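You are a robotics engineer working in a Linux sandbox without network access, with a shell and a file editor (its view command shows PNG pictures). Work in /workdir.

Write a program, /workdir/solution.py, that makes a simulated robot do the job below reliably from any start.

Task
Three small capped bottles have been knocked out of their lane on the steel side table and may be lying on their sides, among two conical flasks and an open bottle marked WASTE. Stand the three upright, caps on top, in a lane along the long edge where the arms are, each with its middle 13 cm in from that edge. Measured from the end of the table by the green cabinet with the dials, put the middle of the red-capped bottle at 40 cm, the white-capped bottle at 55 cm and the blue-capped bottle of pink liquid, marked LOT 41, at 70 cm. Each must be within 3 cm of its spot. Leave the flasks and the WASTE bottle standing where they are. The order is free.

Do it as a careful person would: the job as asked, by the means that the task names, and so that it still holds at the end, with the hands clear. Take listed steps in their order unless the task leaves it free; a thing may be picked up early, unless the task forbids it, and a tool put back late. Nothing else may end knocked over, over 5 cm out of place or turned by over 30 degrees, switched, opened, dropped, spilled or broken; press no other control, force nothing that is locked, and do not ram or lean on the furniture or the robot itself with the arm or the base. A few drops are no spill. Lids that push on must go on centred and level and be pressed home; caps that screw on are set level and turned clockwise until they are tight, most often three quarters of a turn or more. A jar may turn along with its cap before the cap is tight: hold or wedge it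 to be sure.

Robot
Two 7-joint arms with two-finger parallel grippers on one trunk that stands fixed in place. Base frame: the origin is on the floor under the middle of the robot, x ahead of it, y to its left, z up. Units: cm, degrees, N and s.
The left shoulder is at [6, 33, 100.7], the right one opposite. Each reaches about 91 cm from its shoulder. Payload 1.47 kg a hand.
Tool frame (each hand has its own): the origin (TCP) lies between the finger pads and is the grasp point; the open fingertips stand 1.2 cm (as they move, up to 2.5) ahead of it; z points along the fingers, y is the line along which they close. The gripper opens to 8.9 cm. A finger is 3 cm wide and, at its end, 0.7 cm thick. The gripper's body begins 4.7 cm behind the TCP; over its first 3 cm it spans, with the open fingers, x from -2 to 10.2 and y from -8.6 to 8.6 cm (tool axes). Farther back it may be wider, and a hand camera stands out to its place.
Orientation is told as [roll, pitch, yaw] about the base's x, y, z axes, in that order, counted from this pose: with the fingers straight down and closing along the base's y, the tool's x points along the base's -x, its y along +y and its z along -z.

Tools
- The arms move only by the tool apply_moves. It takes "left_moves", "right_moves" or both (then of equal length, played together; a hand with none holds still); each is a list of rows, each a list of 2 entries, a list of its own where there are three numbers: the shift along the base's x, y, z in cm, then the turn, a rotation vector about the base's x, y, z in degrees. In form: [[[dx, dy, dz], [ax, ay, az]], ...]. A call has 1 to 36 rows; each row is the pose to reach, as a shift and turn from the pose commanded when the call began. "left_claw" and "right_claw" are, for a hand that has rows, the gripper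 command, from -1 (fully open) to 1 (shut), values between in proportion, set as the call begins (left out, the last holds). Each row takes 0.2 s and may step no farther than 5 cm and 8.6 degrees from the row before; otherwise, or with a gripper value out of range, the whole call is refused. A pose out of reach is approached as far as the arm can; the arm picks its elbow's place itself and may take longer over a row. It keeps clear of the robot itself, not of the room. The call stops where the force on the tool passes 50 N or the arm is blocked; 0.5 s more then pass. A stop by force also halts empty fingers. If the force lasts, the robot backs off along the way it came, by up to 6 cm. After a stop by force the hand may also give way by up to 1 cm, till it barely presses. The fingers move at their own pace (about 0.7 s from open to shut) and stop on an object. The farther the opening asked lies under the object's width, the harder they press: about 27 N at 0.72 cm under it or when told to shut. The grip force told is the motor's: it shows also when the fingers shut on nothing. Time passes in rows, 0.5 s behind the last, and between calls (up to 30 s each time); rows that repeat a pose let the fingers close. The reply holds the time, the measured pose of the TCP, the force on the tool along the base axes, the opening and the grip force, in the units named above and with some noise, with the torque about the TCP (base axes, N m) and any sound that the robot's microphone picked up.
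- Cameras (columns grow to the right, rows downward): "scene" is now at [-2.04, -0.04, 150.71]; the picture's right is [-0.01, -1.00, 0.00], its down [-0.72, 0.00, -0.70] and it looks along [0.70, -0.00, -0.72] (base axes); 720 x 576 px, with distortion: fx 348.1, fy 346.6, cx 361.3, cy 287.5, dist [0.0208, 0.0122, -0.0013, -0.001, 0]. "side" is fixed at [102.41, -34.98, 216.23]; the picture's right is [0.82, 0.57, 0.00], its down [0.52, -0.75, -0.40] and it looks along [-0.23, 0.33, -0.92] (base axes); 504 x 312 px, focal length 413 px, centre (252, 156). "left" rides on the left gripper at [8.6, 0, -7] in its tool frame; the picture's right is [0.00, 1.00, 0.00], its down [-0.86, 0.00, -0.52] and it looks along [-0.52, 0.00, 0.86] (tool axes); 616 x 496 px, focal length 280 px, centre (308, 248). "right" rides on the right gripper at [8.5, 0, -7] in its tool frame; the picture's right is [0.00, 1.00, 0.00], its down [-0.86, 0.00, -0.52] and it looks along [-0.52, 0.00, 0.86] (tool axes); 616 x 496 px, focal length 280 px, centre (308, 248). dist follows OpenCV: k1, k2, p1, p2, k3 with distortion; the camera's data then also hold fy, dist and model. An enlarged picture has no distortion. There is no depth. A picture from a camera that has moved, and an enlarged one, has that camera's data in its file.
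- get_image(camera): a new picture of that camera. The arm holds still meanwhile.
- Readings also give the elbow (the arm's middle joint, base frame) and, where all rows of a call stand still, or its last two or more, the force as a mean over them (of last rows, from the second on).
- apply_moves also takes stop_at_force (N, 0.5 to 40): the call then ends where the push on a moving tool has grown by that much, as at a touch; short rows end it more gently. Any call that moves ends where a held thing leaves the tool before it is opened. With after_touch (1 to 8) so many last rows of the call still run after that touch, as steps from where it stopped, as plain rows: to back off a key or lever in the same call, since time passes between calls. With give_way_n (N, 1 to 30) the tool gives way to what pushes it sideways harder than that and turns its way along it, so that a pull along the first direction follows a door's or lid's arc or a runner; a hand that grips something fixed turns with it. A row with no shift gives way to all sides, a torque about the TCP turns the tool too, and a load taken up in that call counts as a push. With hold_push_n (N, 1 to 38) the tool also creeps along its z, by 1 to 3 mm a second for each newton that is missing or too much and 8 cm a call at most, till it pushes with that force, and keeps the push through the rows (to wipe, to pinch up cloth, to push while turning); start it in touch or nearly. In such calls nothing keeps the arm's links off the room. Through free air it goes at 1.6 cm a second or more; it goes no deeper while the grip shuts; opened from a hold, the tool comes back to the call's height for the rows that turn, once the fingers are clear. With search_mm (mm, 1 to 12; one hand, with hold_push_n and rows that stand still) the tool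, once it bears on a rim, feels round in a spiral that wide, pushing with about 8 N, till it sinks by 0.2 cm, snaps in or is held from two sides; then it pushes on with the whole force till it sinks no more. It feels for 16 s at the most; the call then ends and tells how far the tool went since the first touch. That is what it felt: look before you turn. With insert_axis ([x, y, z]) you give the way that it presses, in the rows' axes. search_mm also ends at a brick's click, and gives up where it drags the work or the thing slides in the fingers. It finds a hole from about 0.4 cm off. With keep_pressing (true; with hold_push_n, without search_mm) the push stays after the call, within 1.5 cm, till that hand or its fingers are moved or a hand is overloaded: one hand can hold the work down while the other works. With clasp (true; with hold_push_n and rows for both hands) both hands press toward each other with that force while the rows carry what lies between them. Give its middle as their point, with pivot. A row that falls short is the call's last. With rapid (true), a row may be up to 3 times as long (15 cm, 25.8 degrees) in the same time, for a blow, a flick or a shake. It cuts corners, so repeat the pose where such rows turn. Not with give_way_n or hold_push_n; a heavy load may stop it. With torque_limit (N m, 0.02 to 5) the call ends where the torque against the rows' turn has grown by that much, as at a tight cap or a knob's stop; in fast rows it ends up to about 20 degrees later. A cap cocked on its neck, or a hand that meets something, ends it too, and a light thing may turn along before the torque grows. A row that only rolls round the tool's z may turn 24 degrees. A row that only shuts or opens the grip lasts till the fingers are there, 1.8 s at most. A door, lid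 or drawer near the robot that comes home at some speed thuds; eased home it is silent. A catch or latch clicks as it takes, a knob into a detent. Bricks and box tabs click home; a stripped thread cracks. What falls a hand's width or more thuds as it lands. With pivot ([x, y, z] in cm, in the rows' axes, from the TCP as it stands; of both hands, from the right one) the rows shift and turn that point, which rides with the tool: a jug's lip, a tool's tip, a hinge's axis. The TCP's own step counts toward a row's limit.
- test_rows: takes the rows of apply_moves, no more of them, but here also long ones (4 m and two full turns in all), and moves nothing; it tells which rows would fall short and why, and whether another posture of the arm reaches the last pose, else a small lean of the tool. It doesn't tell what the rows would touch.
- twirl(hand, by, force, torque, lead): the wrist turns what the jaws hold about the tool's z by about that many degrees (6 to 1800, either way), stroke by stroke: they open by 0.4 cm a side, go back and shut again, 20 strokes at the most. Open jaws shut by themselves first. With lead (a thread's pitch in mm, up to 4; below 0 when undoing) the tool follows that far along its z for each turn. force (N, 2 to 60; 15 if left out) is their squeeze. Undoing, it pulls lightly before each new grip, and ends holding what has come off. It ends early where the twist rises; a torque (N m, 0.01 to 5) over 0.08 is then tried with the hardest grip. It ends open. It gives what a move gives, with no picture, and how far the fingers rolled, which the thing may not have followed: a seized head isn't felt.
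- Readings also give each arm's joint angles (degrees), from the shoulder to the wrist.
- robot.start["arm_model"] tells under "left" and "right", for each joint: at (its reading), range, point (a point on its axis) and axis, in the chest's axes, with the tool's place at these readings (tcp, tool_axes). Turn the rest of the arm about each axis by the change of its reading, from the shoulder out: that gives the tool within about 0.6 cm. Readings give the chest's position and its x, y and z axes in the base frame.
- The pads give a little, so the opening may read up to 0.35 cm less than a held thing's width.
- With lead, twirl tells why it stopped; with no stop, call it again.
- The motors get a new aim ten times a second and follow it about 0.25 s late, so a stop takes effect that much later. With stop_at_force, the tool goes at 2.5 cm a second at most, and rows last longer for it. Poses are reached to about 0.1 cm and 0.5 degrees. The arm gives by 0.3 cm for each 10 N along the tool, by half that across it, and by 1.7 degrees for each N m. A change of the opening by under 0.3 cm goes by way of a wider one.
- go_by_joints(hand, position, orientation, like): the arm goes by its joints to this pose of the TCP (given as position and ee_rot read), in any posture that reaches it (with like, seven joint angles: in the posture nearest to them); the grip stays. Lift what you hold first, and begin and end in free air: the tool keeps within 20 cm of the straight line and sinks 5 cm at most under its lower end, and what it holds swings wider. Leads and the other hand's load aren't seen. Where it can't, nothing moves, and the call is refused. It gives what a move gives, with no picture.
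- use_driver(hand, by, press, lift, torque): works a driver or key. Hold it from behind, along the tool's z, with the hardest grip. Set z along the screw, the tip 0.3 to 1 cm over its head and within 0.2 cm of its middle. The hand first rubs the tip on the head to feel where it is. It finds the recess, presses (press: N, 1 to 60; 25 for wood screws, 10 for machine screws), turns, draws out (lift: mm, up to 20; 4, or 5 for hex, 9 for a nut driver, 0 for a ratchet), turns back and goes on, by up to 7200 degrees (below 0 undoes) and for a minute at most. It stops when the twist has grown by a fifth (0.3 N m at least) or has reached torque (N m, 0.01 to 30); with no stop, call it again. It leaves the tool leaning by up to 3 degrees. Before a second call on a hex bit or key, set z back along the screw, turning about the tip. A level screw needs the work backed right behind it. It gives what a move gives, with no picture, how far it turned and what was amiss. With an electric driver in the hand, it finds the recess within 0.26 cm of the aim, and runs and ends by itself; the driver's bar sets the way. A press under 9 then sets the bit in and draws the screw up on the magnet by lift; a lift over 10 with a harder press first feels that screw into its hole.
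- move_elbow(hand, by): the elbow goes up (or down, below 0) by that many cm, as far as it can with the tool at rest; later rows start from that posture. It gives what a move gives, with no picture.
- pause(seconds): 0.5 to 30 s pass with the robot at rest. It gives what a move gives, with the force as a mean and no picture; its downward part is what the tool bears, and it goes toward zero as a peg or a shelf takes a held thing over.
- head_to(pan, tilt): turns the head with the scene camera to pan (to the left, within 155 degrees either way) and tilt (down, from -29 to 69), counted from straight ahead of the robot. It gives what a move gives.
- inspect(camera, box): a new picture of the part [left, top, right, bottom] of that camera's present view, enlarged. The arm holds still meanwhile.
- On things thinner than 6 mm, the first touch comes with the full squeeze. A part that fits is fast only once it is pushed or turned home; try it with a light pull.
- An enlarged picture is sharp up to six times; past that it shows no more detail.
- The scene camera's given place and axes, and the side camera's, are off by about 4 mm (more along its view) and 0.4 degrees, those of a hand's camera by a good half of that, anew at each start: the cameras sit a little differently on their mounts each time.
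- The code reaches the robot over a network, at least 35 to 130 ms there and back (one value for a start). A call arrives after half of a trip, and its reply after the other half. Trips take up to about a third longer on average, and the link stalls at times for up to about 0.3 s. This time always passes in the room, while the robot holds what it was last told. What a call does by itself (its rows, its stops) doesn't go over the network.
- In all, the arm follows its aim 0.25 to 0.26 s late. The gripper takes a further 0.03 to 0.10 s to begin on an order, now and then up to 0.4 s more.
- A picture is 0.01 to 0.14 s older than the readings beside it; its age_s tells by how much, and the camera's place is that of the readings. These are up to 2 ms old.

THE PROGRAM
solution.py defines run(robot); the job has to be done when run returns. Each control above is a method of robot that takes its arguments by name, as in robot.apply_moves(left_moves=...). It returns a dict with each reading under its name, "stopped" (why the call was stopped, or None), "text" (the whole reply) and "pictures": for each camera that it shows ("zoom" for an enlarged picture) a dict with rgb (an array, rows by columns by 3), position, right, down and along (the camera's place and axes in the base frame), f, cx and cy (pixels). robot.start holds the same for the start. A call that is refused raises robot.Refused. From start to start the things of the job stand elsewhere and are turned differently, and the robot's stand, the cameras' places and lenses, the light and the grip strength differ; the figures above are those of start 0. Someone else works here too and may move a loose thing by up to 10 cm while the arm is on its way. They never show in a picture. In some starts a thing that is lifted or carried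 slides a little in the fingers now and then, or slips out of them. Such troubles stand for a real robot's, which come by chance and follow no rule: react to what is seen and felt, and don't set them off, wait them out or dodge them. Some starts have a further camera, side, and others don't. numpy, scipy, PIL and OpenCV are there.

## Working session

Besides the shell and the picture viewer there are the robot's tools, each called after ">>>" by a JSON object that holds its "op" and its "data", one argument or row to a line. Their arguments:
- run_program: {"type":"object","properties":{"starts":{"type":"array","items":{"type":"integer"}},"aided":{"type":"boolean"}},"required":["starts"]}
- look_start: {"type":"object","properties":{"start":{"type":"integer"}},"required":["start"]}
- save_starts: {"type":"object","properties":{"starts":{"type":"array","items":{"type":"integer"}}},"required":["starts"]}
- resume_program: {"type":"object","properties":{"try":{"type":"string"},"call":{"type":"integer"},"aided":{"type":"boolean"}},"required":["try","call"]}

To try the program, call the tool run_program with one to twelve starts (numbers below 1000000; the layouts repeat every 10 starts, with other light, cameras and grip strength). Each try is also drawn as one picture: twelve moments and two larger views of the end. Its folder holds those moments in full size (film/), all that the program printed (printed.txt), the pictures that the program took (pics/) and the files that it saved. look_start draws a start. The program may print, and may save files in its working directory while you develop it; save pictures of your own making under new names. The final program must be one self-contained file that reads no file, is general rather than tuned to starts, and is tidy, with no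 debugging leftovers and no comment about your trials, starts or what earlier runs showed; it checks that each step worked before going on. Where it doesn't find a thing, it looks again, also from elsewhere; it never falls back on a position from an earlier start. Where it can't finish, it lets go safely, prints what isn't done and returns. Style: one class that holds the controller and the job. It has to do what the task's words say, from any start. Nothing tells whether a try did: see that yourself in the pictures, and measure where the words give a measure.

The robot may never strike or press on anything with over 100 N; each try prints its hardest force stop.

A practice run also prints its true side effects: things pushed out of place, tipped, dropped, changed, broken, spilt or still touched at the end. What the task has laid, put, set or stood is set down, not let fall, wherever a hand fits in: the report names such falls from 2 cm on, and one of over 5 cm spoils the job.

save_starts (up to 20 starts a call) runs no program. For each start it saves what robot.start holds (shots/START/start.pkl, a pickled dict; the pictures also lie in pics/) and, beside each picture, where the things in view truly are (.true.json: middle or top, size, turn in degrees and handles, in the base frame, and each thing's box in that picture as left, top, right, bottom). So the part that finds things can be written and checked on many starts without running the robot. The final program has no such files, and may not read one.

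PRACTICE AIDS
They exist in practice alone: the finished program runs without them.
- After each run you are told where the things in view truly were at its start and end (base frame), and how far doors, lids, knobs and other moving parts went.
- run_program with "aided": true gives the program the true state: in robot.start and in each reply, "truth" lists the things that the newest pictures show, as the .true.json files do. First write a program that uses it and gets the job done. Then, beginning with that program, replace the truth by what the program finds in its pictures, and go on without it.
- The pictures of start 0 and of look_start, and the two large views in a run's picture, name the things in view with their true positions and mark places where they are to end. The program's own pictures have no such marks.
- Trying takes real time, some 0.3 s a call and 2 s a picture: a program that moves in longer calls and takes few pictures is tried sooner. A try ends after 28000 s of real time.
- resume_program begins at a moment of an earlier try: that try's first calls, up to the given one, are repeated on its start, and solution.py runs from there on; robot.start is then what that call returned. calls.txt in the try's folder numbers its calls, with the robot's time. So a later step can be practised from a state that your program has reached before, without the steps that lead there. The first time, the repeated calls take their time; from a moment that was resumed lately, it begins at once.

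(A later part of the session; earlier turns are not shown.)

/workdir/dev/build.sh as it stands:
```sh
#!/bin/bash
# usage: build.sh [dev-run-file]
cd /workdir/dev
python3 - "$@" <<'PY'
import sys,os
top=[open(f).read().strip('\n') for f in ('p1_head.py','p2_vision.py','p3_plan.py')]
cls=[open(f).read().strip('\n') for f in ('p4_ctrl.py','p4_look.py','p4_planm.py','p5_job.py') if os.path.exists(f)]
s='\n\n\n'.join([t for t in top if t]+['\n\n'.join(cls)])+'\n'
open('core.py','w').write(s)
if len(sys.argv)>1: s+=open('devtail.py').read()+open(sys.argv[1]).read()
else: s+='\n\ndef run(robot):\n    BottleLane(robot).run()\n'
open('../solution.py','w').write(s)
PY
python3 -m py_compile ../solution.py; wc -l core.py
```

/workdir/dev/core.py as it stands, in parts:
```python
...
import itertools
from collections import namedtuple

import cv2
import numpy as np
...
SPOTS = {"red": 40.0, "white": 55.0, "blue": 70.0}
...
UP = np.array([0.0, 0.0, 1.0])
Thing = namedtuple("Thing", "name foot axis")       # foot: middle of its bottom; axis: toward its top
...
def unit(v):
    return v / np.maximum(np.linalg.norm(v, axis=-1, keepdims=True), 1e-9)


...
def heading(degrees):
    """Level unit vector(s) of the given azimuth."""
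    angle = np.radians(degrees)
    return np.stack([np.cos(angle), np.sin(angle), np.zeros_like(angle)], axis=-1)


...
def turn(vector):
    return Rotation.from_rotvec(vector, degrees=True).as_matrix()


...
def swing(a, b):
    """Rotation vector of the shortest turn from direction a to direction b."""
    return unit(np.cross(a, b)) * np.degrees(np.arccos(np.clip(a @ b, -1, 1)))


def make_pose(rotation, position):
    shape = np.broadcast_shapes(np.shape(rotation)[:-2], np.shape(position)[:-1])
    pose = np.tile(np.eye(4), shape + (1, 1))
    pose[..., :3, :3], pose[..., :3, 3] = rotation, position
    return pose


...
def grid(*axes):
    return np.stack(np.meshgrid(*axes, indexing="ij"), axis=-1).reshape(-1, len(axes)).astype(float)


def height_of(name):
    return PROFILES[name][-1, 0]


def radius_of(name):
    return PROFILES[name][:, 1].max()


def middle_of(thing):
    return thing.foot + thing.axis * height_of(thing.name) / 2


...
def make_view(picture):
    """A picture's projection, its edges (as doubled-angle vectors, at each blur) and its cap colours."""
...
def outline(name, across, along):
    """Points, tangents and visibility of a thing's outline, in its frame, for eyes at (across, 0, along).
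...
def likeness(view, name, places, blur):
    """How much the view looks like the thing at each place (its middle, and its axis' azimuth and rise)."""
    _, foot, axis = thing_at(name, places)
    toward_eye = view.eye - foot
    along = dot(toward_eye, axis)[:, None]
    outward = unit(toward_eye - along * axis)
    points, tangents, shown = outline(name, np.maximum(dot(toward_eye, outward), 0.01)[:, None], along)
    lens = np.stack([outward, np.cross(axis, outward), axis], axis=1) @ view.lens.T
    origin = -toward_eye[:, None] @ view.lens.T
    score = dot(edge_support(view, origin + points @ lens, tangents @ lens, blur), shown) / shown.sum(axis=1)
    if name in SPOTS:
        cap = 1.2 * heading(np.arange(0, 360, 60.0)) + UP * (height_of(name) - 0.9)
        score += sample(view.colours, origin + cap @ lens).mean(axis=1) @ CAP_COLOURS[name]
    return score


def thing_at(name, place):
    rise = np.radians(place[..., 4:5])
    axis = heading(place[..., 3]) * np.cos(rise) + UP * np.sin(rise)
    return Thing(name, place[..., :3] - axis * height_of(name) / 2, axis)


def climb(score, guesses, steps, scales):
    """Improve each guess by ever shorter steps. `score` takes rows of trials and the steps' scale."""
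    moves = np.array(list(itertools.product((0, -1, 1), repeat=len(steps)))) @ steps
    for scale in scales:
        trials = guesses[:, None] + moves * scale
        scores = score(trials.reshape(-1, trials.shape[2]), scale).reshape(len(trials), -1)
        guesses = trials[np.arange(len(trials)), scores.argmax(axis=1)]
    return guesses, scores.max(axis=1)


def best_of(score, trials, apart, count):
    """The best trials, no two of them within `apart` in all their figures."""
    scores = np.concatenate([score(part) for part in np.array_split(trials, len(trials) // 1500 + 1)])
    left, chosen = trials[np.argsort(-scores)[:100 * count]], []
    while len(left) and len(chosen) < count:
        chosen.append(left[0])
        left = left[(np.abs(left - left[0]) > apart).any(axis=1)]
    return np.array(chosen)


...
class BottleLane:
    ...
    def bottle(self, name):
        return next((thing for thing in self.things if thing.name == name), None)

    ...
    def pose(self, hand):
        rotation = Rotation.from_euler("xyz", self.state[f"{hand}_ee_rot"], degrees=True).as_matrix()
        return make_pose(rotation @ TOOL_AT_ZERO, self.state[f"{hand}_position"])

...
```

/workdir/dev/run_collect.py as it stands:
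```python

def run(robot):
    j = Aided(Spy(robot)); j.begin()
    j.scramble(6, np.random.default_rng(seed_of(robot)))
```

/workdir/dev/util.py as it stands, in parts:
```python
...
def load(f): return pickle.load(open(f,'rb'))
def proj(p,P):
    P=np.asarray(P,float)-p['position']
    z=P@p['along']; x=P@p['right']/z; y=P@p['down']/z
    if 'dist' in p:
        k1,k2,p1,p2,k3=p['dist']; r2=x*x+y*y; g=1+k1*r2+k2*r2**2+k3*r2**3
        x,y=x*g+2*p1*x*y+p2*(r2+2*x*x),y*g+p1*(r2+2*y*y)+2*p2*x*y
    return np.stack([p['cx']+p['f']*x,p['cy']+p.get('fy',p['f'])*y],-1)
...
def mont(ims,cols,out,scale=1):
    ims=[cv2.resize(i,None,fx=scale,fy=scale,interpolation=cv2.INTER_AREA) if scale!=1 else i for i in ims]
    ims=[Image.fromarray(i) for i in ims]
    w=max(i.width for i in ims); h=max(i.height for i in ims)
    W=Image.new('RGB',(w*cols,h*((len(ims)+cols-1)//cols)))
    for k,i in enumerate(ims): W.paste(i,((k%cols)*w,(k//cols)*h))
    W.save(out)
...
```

View /tmp/a.png

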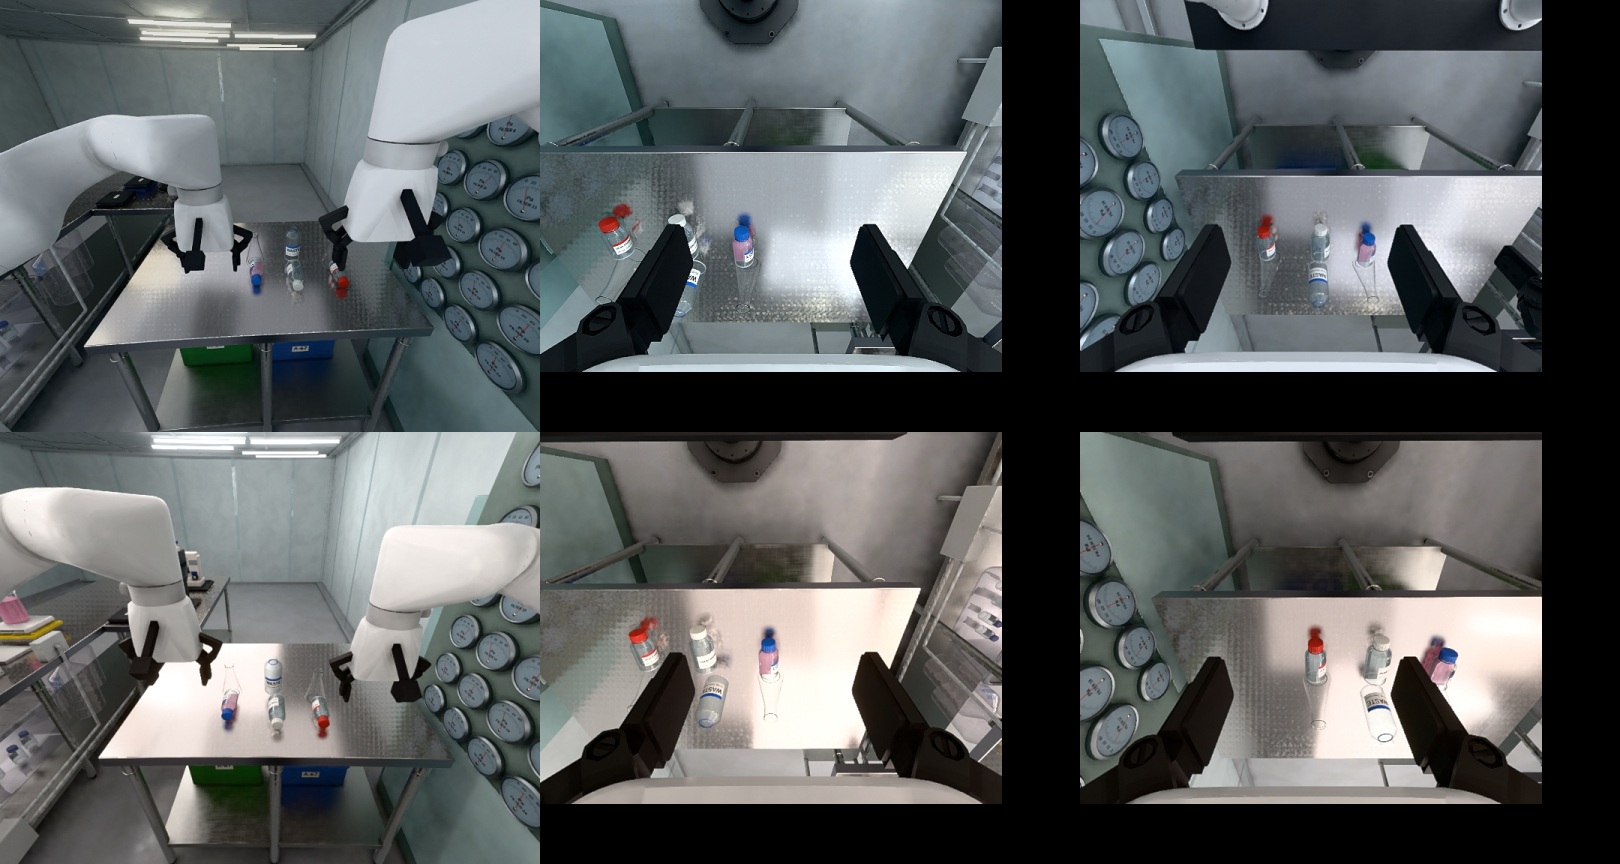

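```bash
cd /workdir/dev && python3 - <<'E'
s=open('p2_vision.py').read()
a=s.index('def thing_at'); b=s.index('def best_of')
s=s[:a]+'''def thing_at(name, place):
    axis = unit(place[..., 3:])
    return Thing(name, place[..., :3] - axis * height_of(name) / 2, axis)


def climb(score, guesses, steps, scales):
    """Improve each guess by ever shorter steps. `score` takes rows of trials and the steps' scale."""
    moves = grid(*[(0, -1, 1)] * steps.shape[-2]) @ steps
    for scale in scales:
        trials = guesses[:, None] + moves * scale
        scores = score(trials.reshape(-1, trials.shape[2]), scale).reshape(len(trials), -1)
        guesses = trials[np.arange(len(trials)), scores.argmax(axis=1)]
    return guesses, scores.max(axis=1)


'''+s[b:]
s=s.replace("(its middle, and its axis' azimuth and rise)","(a row of middle and axis)")
s+='''

def find_thing(views, name, points, spacing):
    """Where a thing rests, near one of the points on the table, and how well it shows there."""
    rests = [(*UP * height_of(name) / 2, *UP)]
    if name in SPOTS:
        rests += [(*UP * radius_of(name), *axis) for axis in heading(np.arange(0, 360, 10 * spacing))]
    trials = (np.pad(points, ((0, 0), (0, 3)))[:, None] + rests).reshape(-1, 6)

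    def score(places, _=None):
        return sum(likeness(view, name, places, 0.4 * spacing) for view in views)

    guesses = best_of(score, trials, np.repeat([1.3, 0.2], 3) * spacing, 30)
    steps = np.tile(np.eye(3, 6), (len(guesses), 1, 1))
    steps[:, 2, 2], steps[:, 2, 3:] = 0, 0.2 * np.cross(UP, guesses[:, 3:])
    guesses, _ = climb(score, guesses, steps, spacing * np.array([0.5, 0.33, 0.2]))
    # The cameras sit a little off their given places, so each has the last word for itself.
    fine = spacing * np.array([0.3, 0.2, 0.13, 0.08])
    places, scores = zip(*(climb(partial(likeness, view, name), guesses, steps, fine) for view in views))
    best = np.mean(scores, axis=0).argmax()
    places, scores = np.array(places)[:, best], np.array(scores)[:, best]
    return thing_at(name, np.average(places, axis=0, weights=np.maximum(scores, 0.01) ** 2)), scores.mean()


def find_in_hand(view, bottle, tool):
    """Where a bottle is that may have slid and swung between the pads, and how well it shows there."""
    closing, pivot = tool[:3, 1], tool[:3, 3]
    inward = np.cross(closing, bottle.axis)
    slides = grid(np.arange(-3, 3.1, 0.5), np.arange(-2, 2.1, 0.5), np.arange(-42, 43, 6))
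    swings = turn(slides[:, 2:] * closing)
    middles = pivot + swings @ (middle_of(bottle) - pivot) + slides[:, :2] @ [bottle.axis, inward]
    score = partial(likeness, view, bottle.name)
    guesses = best_of(partial(score, blur=0.3), np.hstack([middles, swings @ bottle.axis]), 0.1, 12)
    about_cap = [(*-way, *0.2 * way) for way in (closing, inward)]
    steps = np.vstack([np.pad([closing, inward, bottle.axis], ((0, 0), (0, 3))), about_cap])
    places, scores = climb(score, guesses, steps, (0.25, 0.2, 0.15, 0.1, 0.1, 0.07, 0.05))
    return thing_at(bottle.name, places[scores.argmax()]), scores.max()
'''
open('p2_vision.py','w').write(s)
s=open('p1_head.py').read()
s=s.replace("from collections import namedtuple\n","from collections import namedtuple\nfrom functools import partial\n")
open('p1_head.py','w').write(s)
E
./build.sh run_collect.py
cat > t_near.py <<'E'
import sys,time; sys.path.insert(0,'/workdir/dev')
from util import load,glob,pose
from core import *
np.set_printoptions(suppress=True,linewidth=200,precision=2)
rng=np.random.default_rng(0)
for f in sorted(glob.glob(f'/workdir/runs/008_*/g*{sys.argv[1]}.pkl')):
    g=load(f); n=g['name']; tr=[Thing(*x) for x in g['true'] if x[0]==n][0]; v=make_view(g['pics'][0]); t0=time.time()
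    if sys.argv[1]=='near':
        c=middle_of(tr)*(1,1,0)+(*rng.uniform(-1,1,2),85)
        t,s=find_thing([v],n,c+grid(np.arange(-3,3.1,.75),np.arange(-3,3.1,.75),[0]),.75); dt=time.time()-t0
        fs=[find_thing([v],n,c+d+grid(np.arange(-3,3.1,.75),np.arange(-3,3.1,.75),[0]),.75)[1] for d in((7,0,0),(-7,0,0),(0,7,0),(0,-7,0))]
        print(f[-21:-9],n,middle_of(t)-middle_of(tr),swing(tr.axis,t.axis).round(0),round(s,2),'false',np.array(fs),round(dt,1))
    else:
        p,R=pose(g['state'],g['hand']); T=make_pose(R,p); Q=turn(R[:,1]*rng.uniform(-20,20))
        guess=Thing(n,p+Q@(tr.foot-p)+R@(rng.uniform(-1,1),0,rng.uniform(-1,1)),Q@tr.axis)
        t,s=find_in_hand(v,guess,T)
        print(f[-21:-9],n,'axis in tool',R.T@tr.axis,'err',R.T@(middle_of(t)-middle_of(tr)),(R.T@swing(tr.axis,t.axis)).round(1),round(s,2),round(time.time()-t0,1))
E
(OMP_NUM_THREADS=1 python3 t_near.py near > /tmp/f0.txt &  OMP_NUM_THREADS=1 python3 t_near.py held > /tmp/f1.txt; wait); cat /tmp/f0.txt /tmp/f1.txt
```

```text
683 core.py
start11/g002 white [-0.21 -0.15  0.  ] [0. 0. 0.] 0.41 false [0.33 0.21 0.17 0.18] 0.1
start11/g005 red [-0.17 -0.07  0.  ] [0. 0. 1.] 0.68 false [0.46 0.51 0.41 0.41] 0.0
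start11/g008 blue [0.07 0.2  0.  ] [0. 0. 0.] 0.8 false [0.43 0.49 0.36 0.42] 0.0
start11/g011 red [ 0.02 -0.21  0.  ] [ 0.  0. -0.] 0.78 false [0.3  0.43 0.19 0.45] 0.1
start11/g014 red [-0.11 -0.25  0.  ] [0. 0. 0.] 0.76 false [0.27 0.43 0.25 0.44] 0.1
start11/g017 red [0.08 0.51 0.05] [0. 0. 0.] 0.78 false [0.38 0.19 0.52 0.19] 0.0
start13/g002 red [-0.07  0.21  0.  ] [0. 0. 1.] 0.72 false [0.25 0.53 0.41 0.38] 0.0
start13/g005 red [ 0.27 -0.05  0.  ] [0. 0. 1.] 0.67 false [0.34 0.49 0.48 0.4 ] 0.1
start13/g008 white [0.07 0.18 0.  ] [ 0.  0. -1.] 0.35 false [0.18 0.22 0.14 0.21] 0.1
start13/g011 white [0.16 0.07 0.  ] [ 0.  0. -1.] 0.35 false [0.21 0.19 0.21 0.18] 0.1
start13/g014 red [ 0.49 -0.01  0.  ] [0. 0. 0.] 0.67 false [0.48 0.52 0.43 0.42] 0.1
start13/g017 white [ 0.05 -0.46  0.1 ] [1. 0. 0.] 0.36 false [0.14 0.16 0.17 0.26] 0.0
start14/g002 white [-0.05 -0.12  0.  ] [0. 0. 1.] 0.46 false [0.27 0.17 0.17 0.24] 0.1
start14/g005 blue [-0.26 -0.01  0.1 ] [0. 0. 1.] 0.65 false [0.22 0.5  0.39 0.45] 0.1
start14/g008 white [-0.14  0.12  0.  ] [0. 0. 0.] 0.44 false [0.15 0.26 0.26 0.18] 0.1
start14/g010 white [-0.11 -0.12  0.  ] [0. 0. 1.] 0.51 false [0.18 0.18 0.24 0.15] 0.1
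start14/g013 blue [-0.32 -0.12  0.1 ] [0. 0. 0.] 0.67 false [0.4  0.51 0.41 0.48] 0.0
start14/g016 white [ 0.11 -0.1   0.  ] [ 0.  0. -0.] 0.48 false [0.15 0.22 0.17 0.2 ] 0.0
start16/g002 white [0.19 0.03 0.  ] [0. 0. 0.] 0.44 false [0.28 0.23 0.15 0.18] 0.1
start16/g005 red [-0.2  -0.06  0.  ] [0. 0. 1.] 0.64 false [0.31 0.5  0.37 0.37] 0.0
start16/g008 white [-0.29  0.13  0.  ] [0. 0. 0.] 0.33 false [0.2  0.25 0.2  0.18] 0.0
start16/g011 red [-0.19  0.01  0.1 ] [ 0.  0. -0.] 0.69 false [0.27 0.52 0.36 0.28] 0.1
start16/g014 white [-0.13 -0.07  0.  ] [0. 0. 0.] 0.4 false [0.24 0.18 0.19 0.19] 0.1
start16/g017 red [-0.09  0.13  0.1 ] [ 0.  0. -1.] 0.7 false [0.44 0.41 0.31 0.55] 0.0
start17/g002 blue [0.31 0.07 0.  ] [0. 0. 1.] 0.72 false [0.52 0.52 0.41 0.41] 0.0
start17/g004 blue [-0.09 -0.21  0.  ] [0. 0. 1.] 0.74 false [0.2  0.51 0.36 0.35] 0.1
start17/g007 white [0.   0.36 0.  ] [0. 0. 1.] 0.45 false [0.29 0.23 0.17 0.16] 0.1
start17/g010 white [-0.33 -0.19  0.  ] [0. 0. 0.] 0.34 false [0.26 0.21 0.2  0.17] 0.1
start17/g013 blue [-0.21  0.31  0.  ] [0. 0. 0.] 0.76 false [0.42 0.45 0.35 0.48] 0.1
start17/g016 blue [-0.2   0.23  0.  ] [0. 0. 0.] 0.81 false [0.37 0.44 0.42 0.49] 0.1
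start19/g002 white [ 0.27 -0.15  0.  ] [0. 0. 0.] 0.36 false [0.22 0.19 0.16 0.18] 0.1
start19/g005 blue [-0.02 -0.3   0.  ] [ 0.  0. -1.] 0.78 false [0.41 0.47 0.34 0.38] 0.0
start19/g008 white [0.29 0.04 0.  ] [ 0.  0. -0.] 0.33 false [0.19 0.17 0.16 0.15] 0.1
start19/g011 blue [-0.29  0.11  0.1 ] [ 0.  0. -1.] 0.75 false [0.4  0.46 0.44 0.41] 0.0
start19/g014 blue [-0.09 -0.28  0.05] [0. 0. 0.] 0.69 false [0.42 0.25 0.27 0.52] 0.1
start19/g017 white [0.26 0.05 0.  ] [ 0.  0. -1.] 0.28 false [0.2  0.18 0.15 0.15] 0.1
start11/g003 white axis in tool [ 0.91  0.06 -0.42] err [ 0.02 -0.11  0.12] [-0.  0.  0.] 0.38 0.1
start11/g006 red axis in tool [ 0.91 -0.01 -0.42] err [ 0.04 -0.14  0.05] [0.2 0.1 0.5] 0.65 0.1
start11/g009 blue axis in tool [-0.91  0.01 -0.42] err [ 0.08 -0.18  0.08] [ 0.  -0.1 -0. ] 0.55 0.1
start11/g012 red axis in tool [ 0.9  -0.01 -0.44] err [ 0.03 -0.09  0.05] [ 0.1 -0.8  0.3] 0.66 0.1
start11/g015 red axis in tool [ 0.91 -0.01 -0.41] err [-0.01 -0.16 -0.  ] [ 0.1 -0.   0.2] 0.73 0.1
start11/g018 red axis in tool [ 0.9   0.   -0.43] err [ 1.37 -0.03  1.75] [-0.4 23.7 -0.7] 0.71 0.1
start13/g003 red axis in tool [ 0.9   0.   -0.43] err [-0.09  0.17 -0.15] [-0.1 -1.1 -0.2] 0.7 0.1
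start13/g006 red axis in tool [ 0.91  0.   -0.42] err [-0.43 -0.15  0.37] [-0.1  0.2 -0.3] 0.66 0.1
start13/g009 white axis in tool [-0.9   0.01 -0.43] err [-0.59 -0.2   1.45] [-0.7  2.6  1.6] 0.31 0.1
start13/g012 white axis in tool [-0.91 -0.02 -0.41] err [-0.42 -0.36  0.97] [ 0.2  2.3 -0.5] 0.32 0.1
start13/g015 red axis in tool [ 0.91  0.01 -0.41] err [-0.54 -0.13  0.41] [0.1 0.2 0.2] 0.73 0.1
start13/g018 white axis in tool [ 0.87  0.01 -0.49] err [-0.48  0.01  0.44] [-0.6  0.  -1. ] 0.36 0.2
start14/g003 white axis in tool [-0.91  0.01 -0.42] err [-0.69 -0.15  3.31] [ -0.7 -45.4   0.1] 0.32 0.2
start14/g006 blue axis in tool [ 0.91  0.   -0.42] err [0.06 0.1  0.14] [-0.4 -0.6 -0.8] 0.67 0.2
start14/g011 white axis in tool [ 0.91 -0.02  0.42] err [-2.23  0.08  0.39] [ 1.  39.  -0.3] 0.26 0.1
start14/g014 blue axis in tool [ 0.82  0.   -0.57] err [1.71 0.15 0.38] [-1.9 21.  -2.6] 0.67 0.1
start14/g017 white axis in tool [ 0.92 -0.    0.4 ] err [-0.04 -0.17  0.59] [-0.2  0.8  0.5] 0.35 0.1
start16/g003 white axis in tool [ 0.92  0.01 -0.4 ] err [-0.27 -0.01  0.24] [ 0.  -0.1  0. ] 0.35 0.1
start16/g006 red axis in tool [-0.91  0.03 -0.42] err [-1.26 -0.22  0.78] [  1.1 -14.2  -3.4] 0.61 0.1
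start16/g009 white axis in tool [ 0.91  0.   -0.42] err [-0.25  0.08  0.14] [ 0.  -0.9 -0. ] 0.44 0.1
start16/g012 red axis in tool [-0.91 -0.01 -0.41] err [-0.29 -0.14  0.86] [ 0.1  2.8 -0.3] 0.34 0.1
start16/g015 white axis in tool [ 0.91 -0.   -0.42] err [-0.27  0.07  0.13] [-0.2 -0.7 -0.5] 0.37 0.1
start16/g018 red axis in tool [ 0.94 -0.01 -0.35] err [-0.27  0.11  0.12] [ 0.1 -1.1  0.3] 0.72 0.1
start17/g005 blue axis in tool [-0.71  0.   -0.71] err [0.01 0.08 0.66] [ 1.  -3.8 -1. ] 0.57 0.1
start17/g008 white axis in tool [ 0.9   0.   -0.43] err [-0.03  0.23  0.07] [-0.2 -0.4 -0.5] 0.34 0.1
start17/g011 white axis in tool [ 0.9  -0.   -0.44] err [-0.42  0.08  0.09] [-0.  -1.2  0. ] 0.32 0.1
start17/g014 blue axis in tool [ 0.82  0.   -0.57] err [1.45 0.5  0.2 ] [-3.5 17.7 -4.9] 0.66 0.1
start17/g017 blue axis in tool [ 0.97 -0.01 -0.25] err [-0.12  0.25 -0.01] [-0.  -0.6 -0. ] 0.7 0.1
start19/g003 white axis in tool [-0.91  0.02 -0.42] err [-0.3   0.16  0.55] [-0.5  0.   1. ] 0.29 0.1
start19/g006 blue axis in tool [-0.9  -0.01 -0.43] err [ 0.29  0.18 -0.18] [ 0.1  2.8 -0.3] 0.52 0.1
start19/g009 white axis in tool [-0.91 -0.01 -0.42] err [ 3.8   0.03 -3.05] [-0.5 49.5 -0. ] nan 0.1
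start19/g012 blue axis in tool [ 0.9  -0.01 -0.43] err [ 0.1   0.17 -0.1 ] [0.1 0.3 0.3] 0.71 0.1
start19/g015 blue axis in tool [ 0.91  0.01 -0.41] err [ 0.15  0.14 -0.07] [-0.   0.7 -0. ] 0.73 0.1
start19/g018 white axis in tool [ 0.9  -0.   -0.43] err [-0.34  0.13  0.67] [ 0.1 -1.2  0.2] 0.4 0.1/workdir/dev/core.py:245: RuntimeWarning: invalid value encountered in divide
  score = dot(edge_support(view, origin + points @ lens, tangents @ lens, blur), shown) / shown.sum(axis=1)
```

```bash
cd /workdir/dev && cat > v2.py <<'E'
import sys; sys.path.insert(0,'/workdir/dev')
from core import *
from util import proj
def draw(im,p,t,col=(0,255,0),k=1):
    name,foot,axis=t
    off=p['position']-foot; he=off@axis; u=off-he*axis; d=np.linalg.norm(u); u/=d; R=np.array([u,np.cross(axis,u),axis])
    P,T,S=outline(name,np.array([[d]]),np.array([[he]]))
    for a,b in zip(P[0][S[0]>0],T[0][S[0]>0]):
        cv2.polylines(im,[np.round((proj(p,foot+np.array([a-.25*b,a+.25*b])@R)*k-.5)*16).astype(np.int32)],False,col,1+(p['f']/d>25),cv2.LINE_AA,4)
E
cat > /tmp/t.py <<'E'
import sys,time; sys.path.insert(0,'/workdir/dev')
from util import load,glob,pose,mont
from v2 import *
np.set_printoptions(suppress=True,linewidth=200,precision=2)
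ims=[]
for f in ('11/g018','14/g003','14/g011','14/g014','16/g006','17/g014'):
    g=load(f'/workdir/runs/008_start{f}_held.pkl'); n=g['name']; tr=[Thing(*x) for x in g['true'] if x[0]==n][0]; v=make_view(g['pics'][0])
    p,R=pose(g['state'],g['hand']); T=make_pose(R,p)
    t,s=find_in_hand(v,tr,T)
    pl,s2=climb(partial(likeness,v,n),np.r_[middle_of(tr),tr.axis][None],np.eye(3,6),(.3,.2,.15,.1,.1,.05))
    t2=thing_at(n,pl[0]); print(f,s,s2,R.T@swing(tr.axis,t.axis),R.T@(t2.foot-tr.foot))
    im=g['pics'][0]['rgb'].copy(); draw(im,g['pics'][0],t,(255,255,0)); draw(im,g['pics'][0],t2); ims.append(im)
mont(ims,3,'/tmp/a.png',.85)
E
python3 /tmp/t.py
```

```text
11/g018 0.7094416486665116 [0.68] [-0.28 23.47 -0.51] [ 0.13 -0.12  0.05]
14/g003 0.29478257080995607 [0.27] [-0.2   3.37  0.54] [-0.03  0.25  0.62]
14/g011 0.3073492832029898 [0.28] [ -0.94 -45.22  -0.12] [-0.02  0.08  0.26]
14/g014 0.6567485608595469 [0.65] [-2.3  18.53 -3.25] [0.05 0.06 0.07]
16/g006 0.6061042212145356 [0.62] [  1.21 -14.47  -3.66] [-0.22  0.    0.12]
17/g014 0.6583894798705989 [0.68] [-2.99 21.99 -4.17] [-0.16  0.27  0.05]
```

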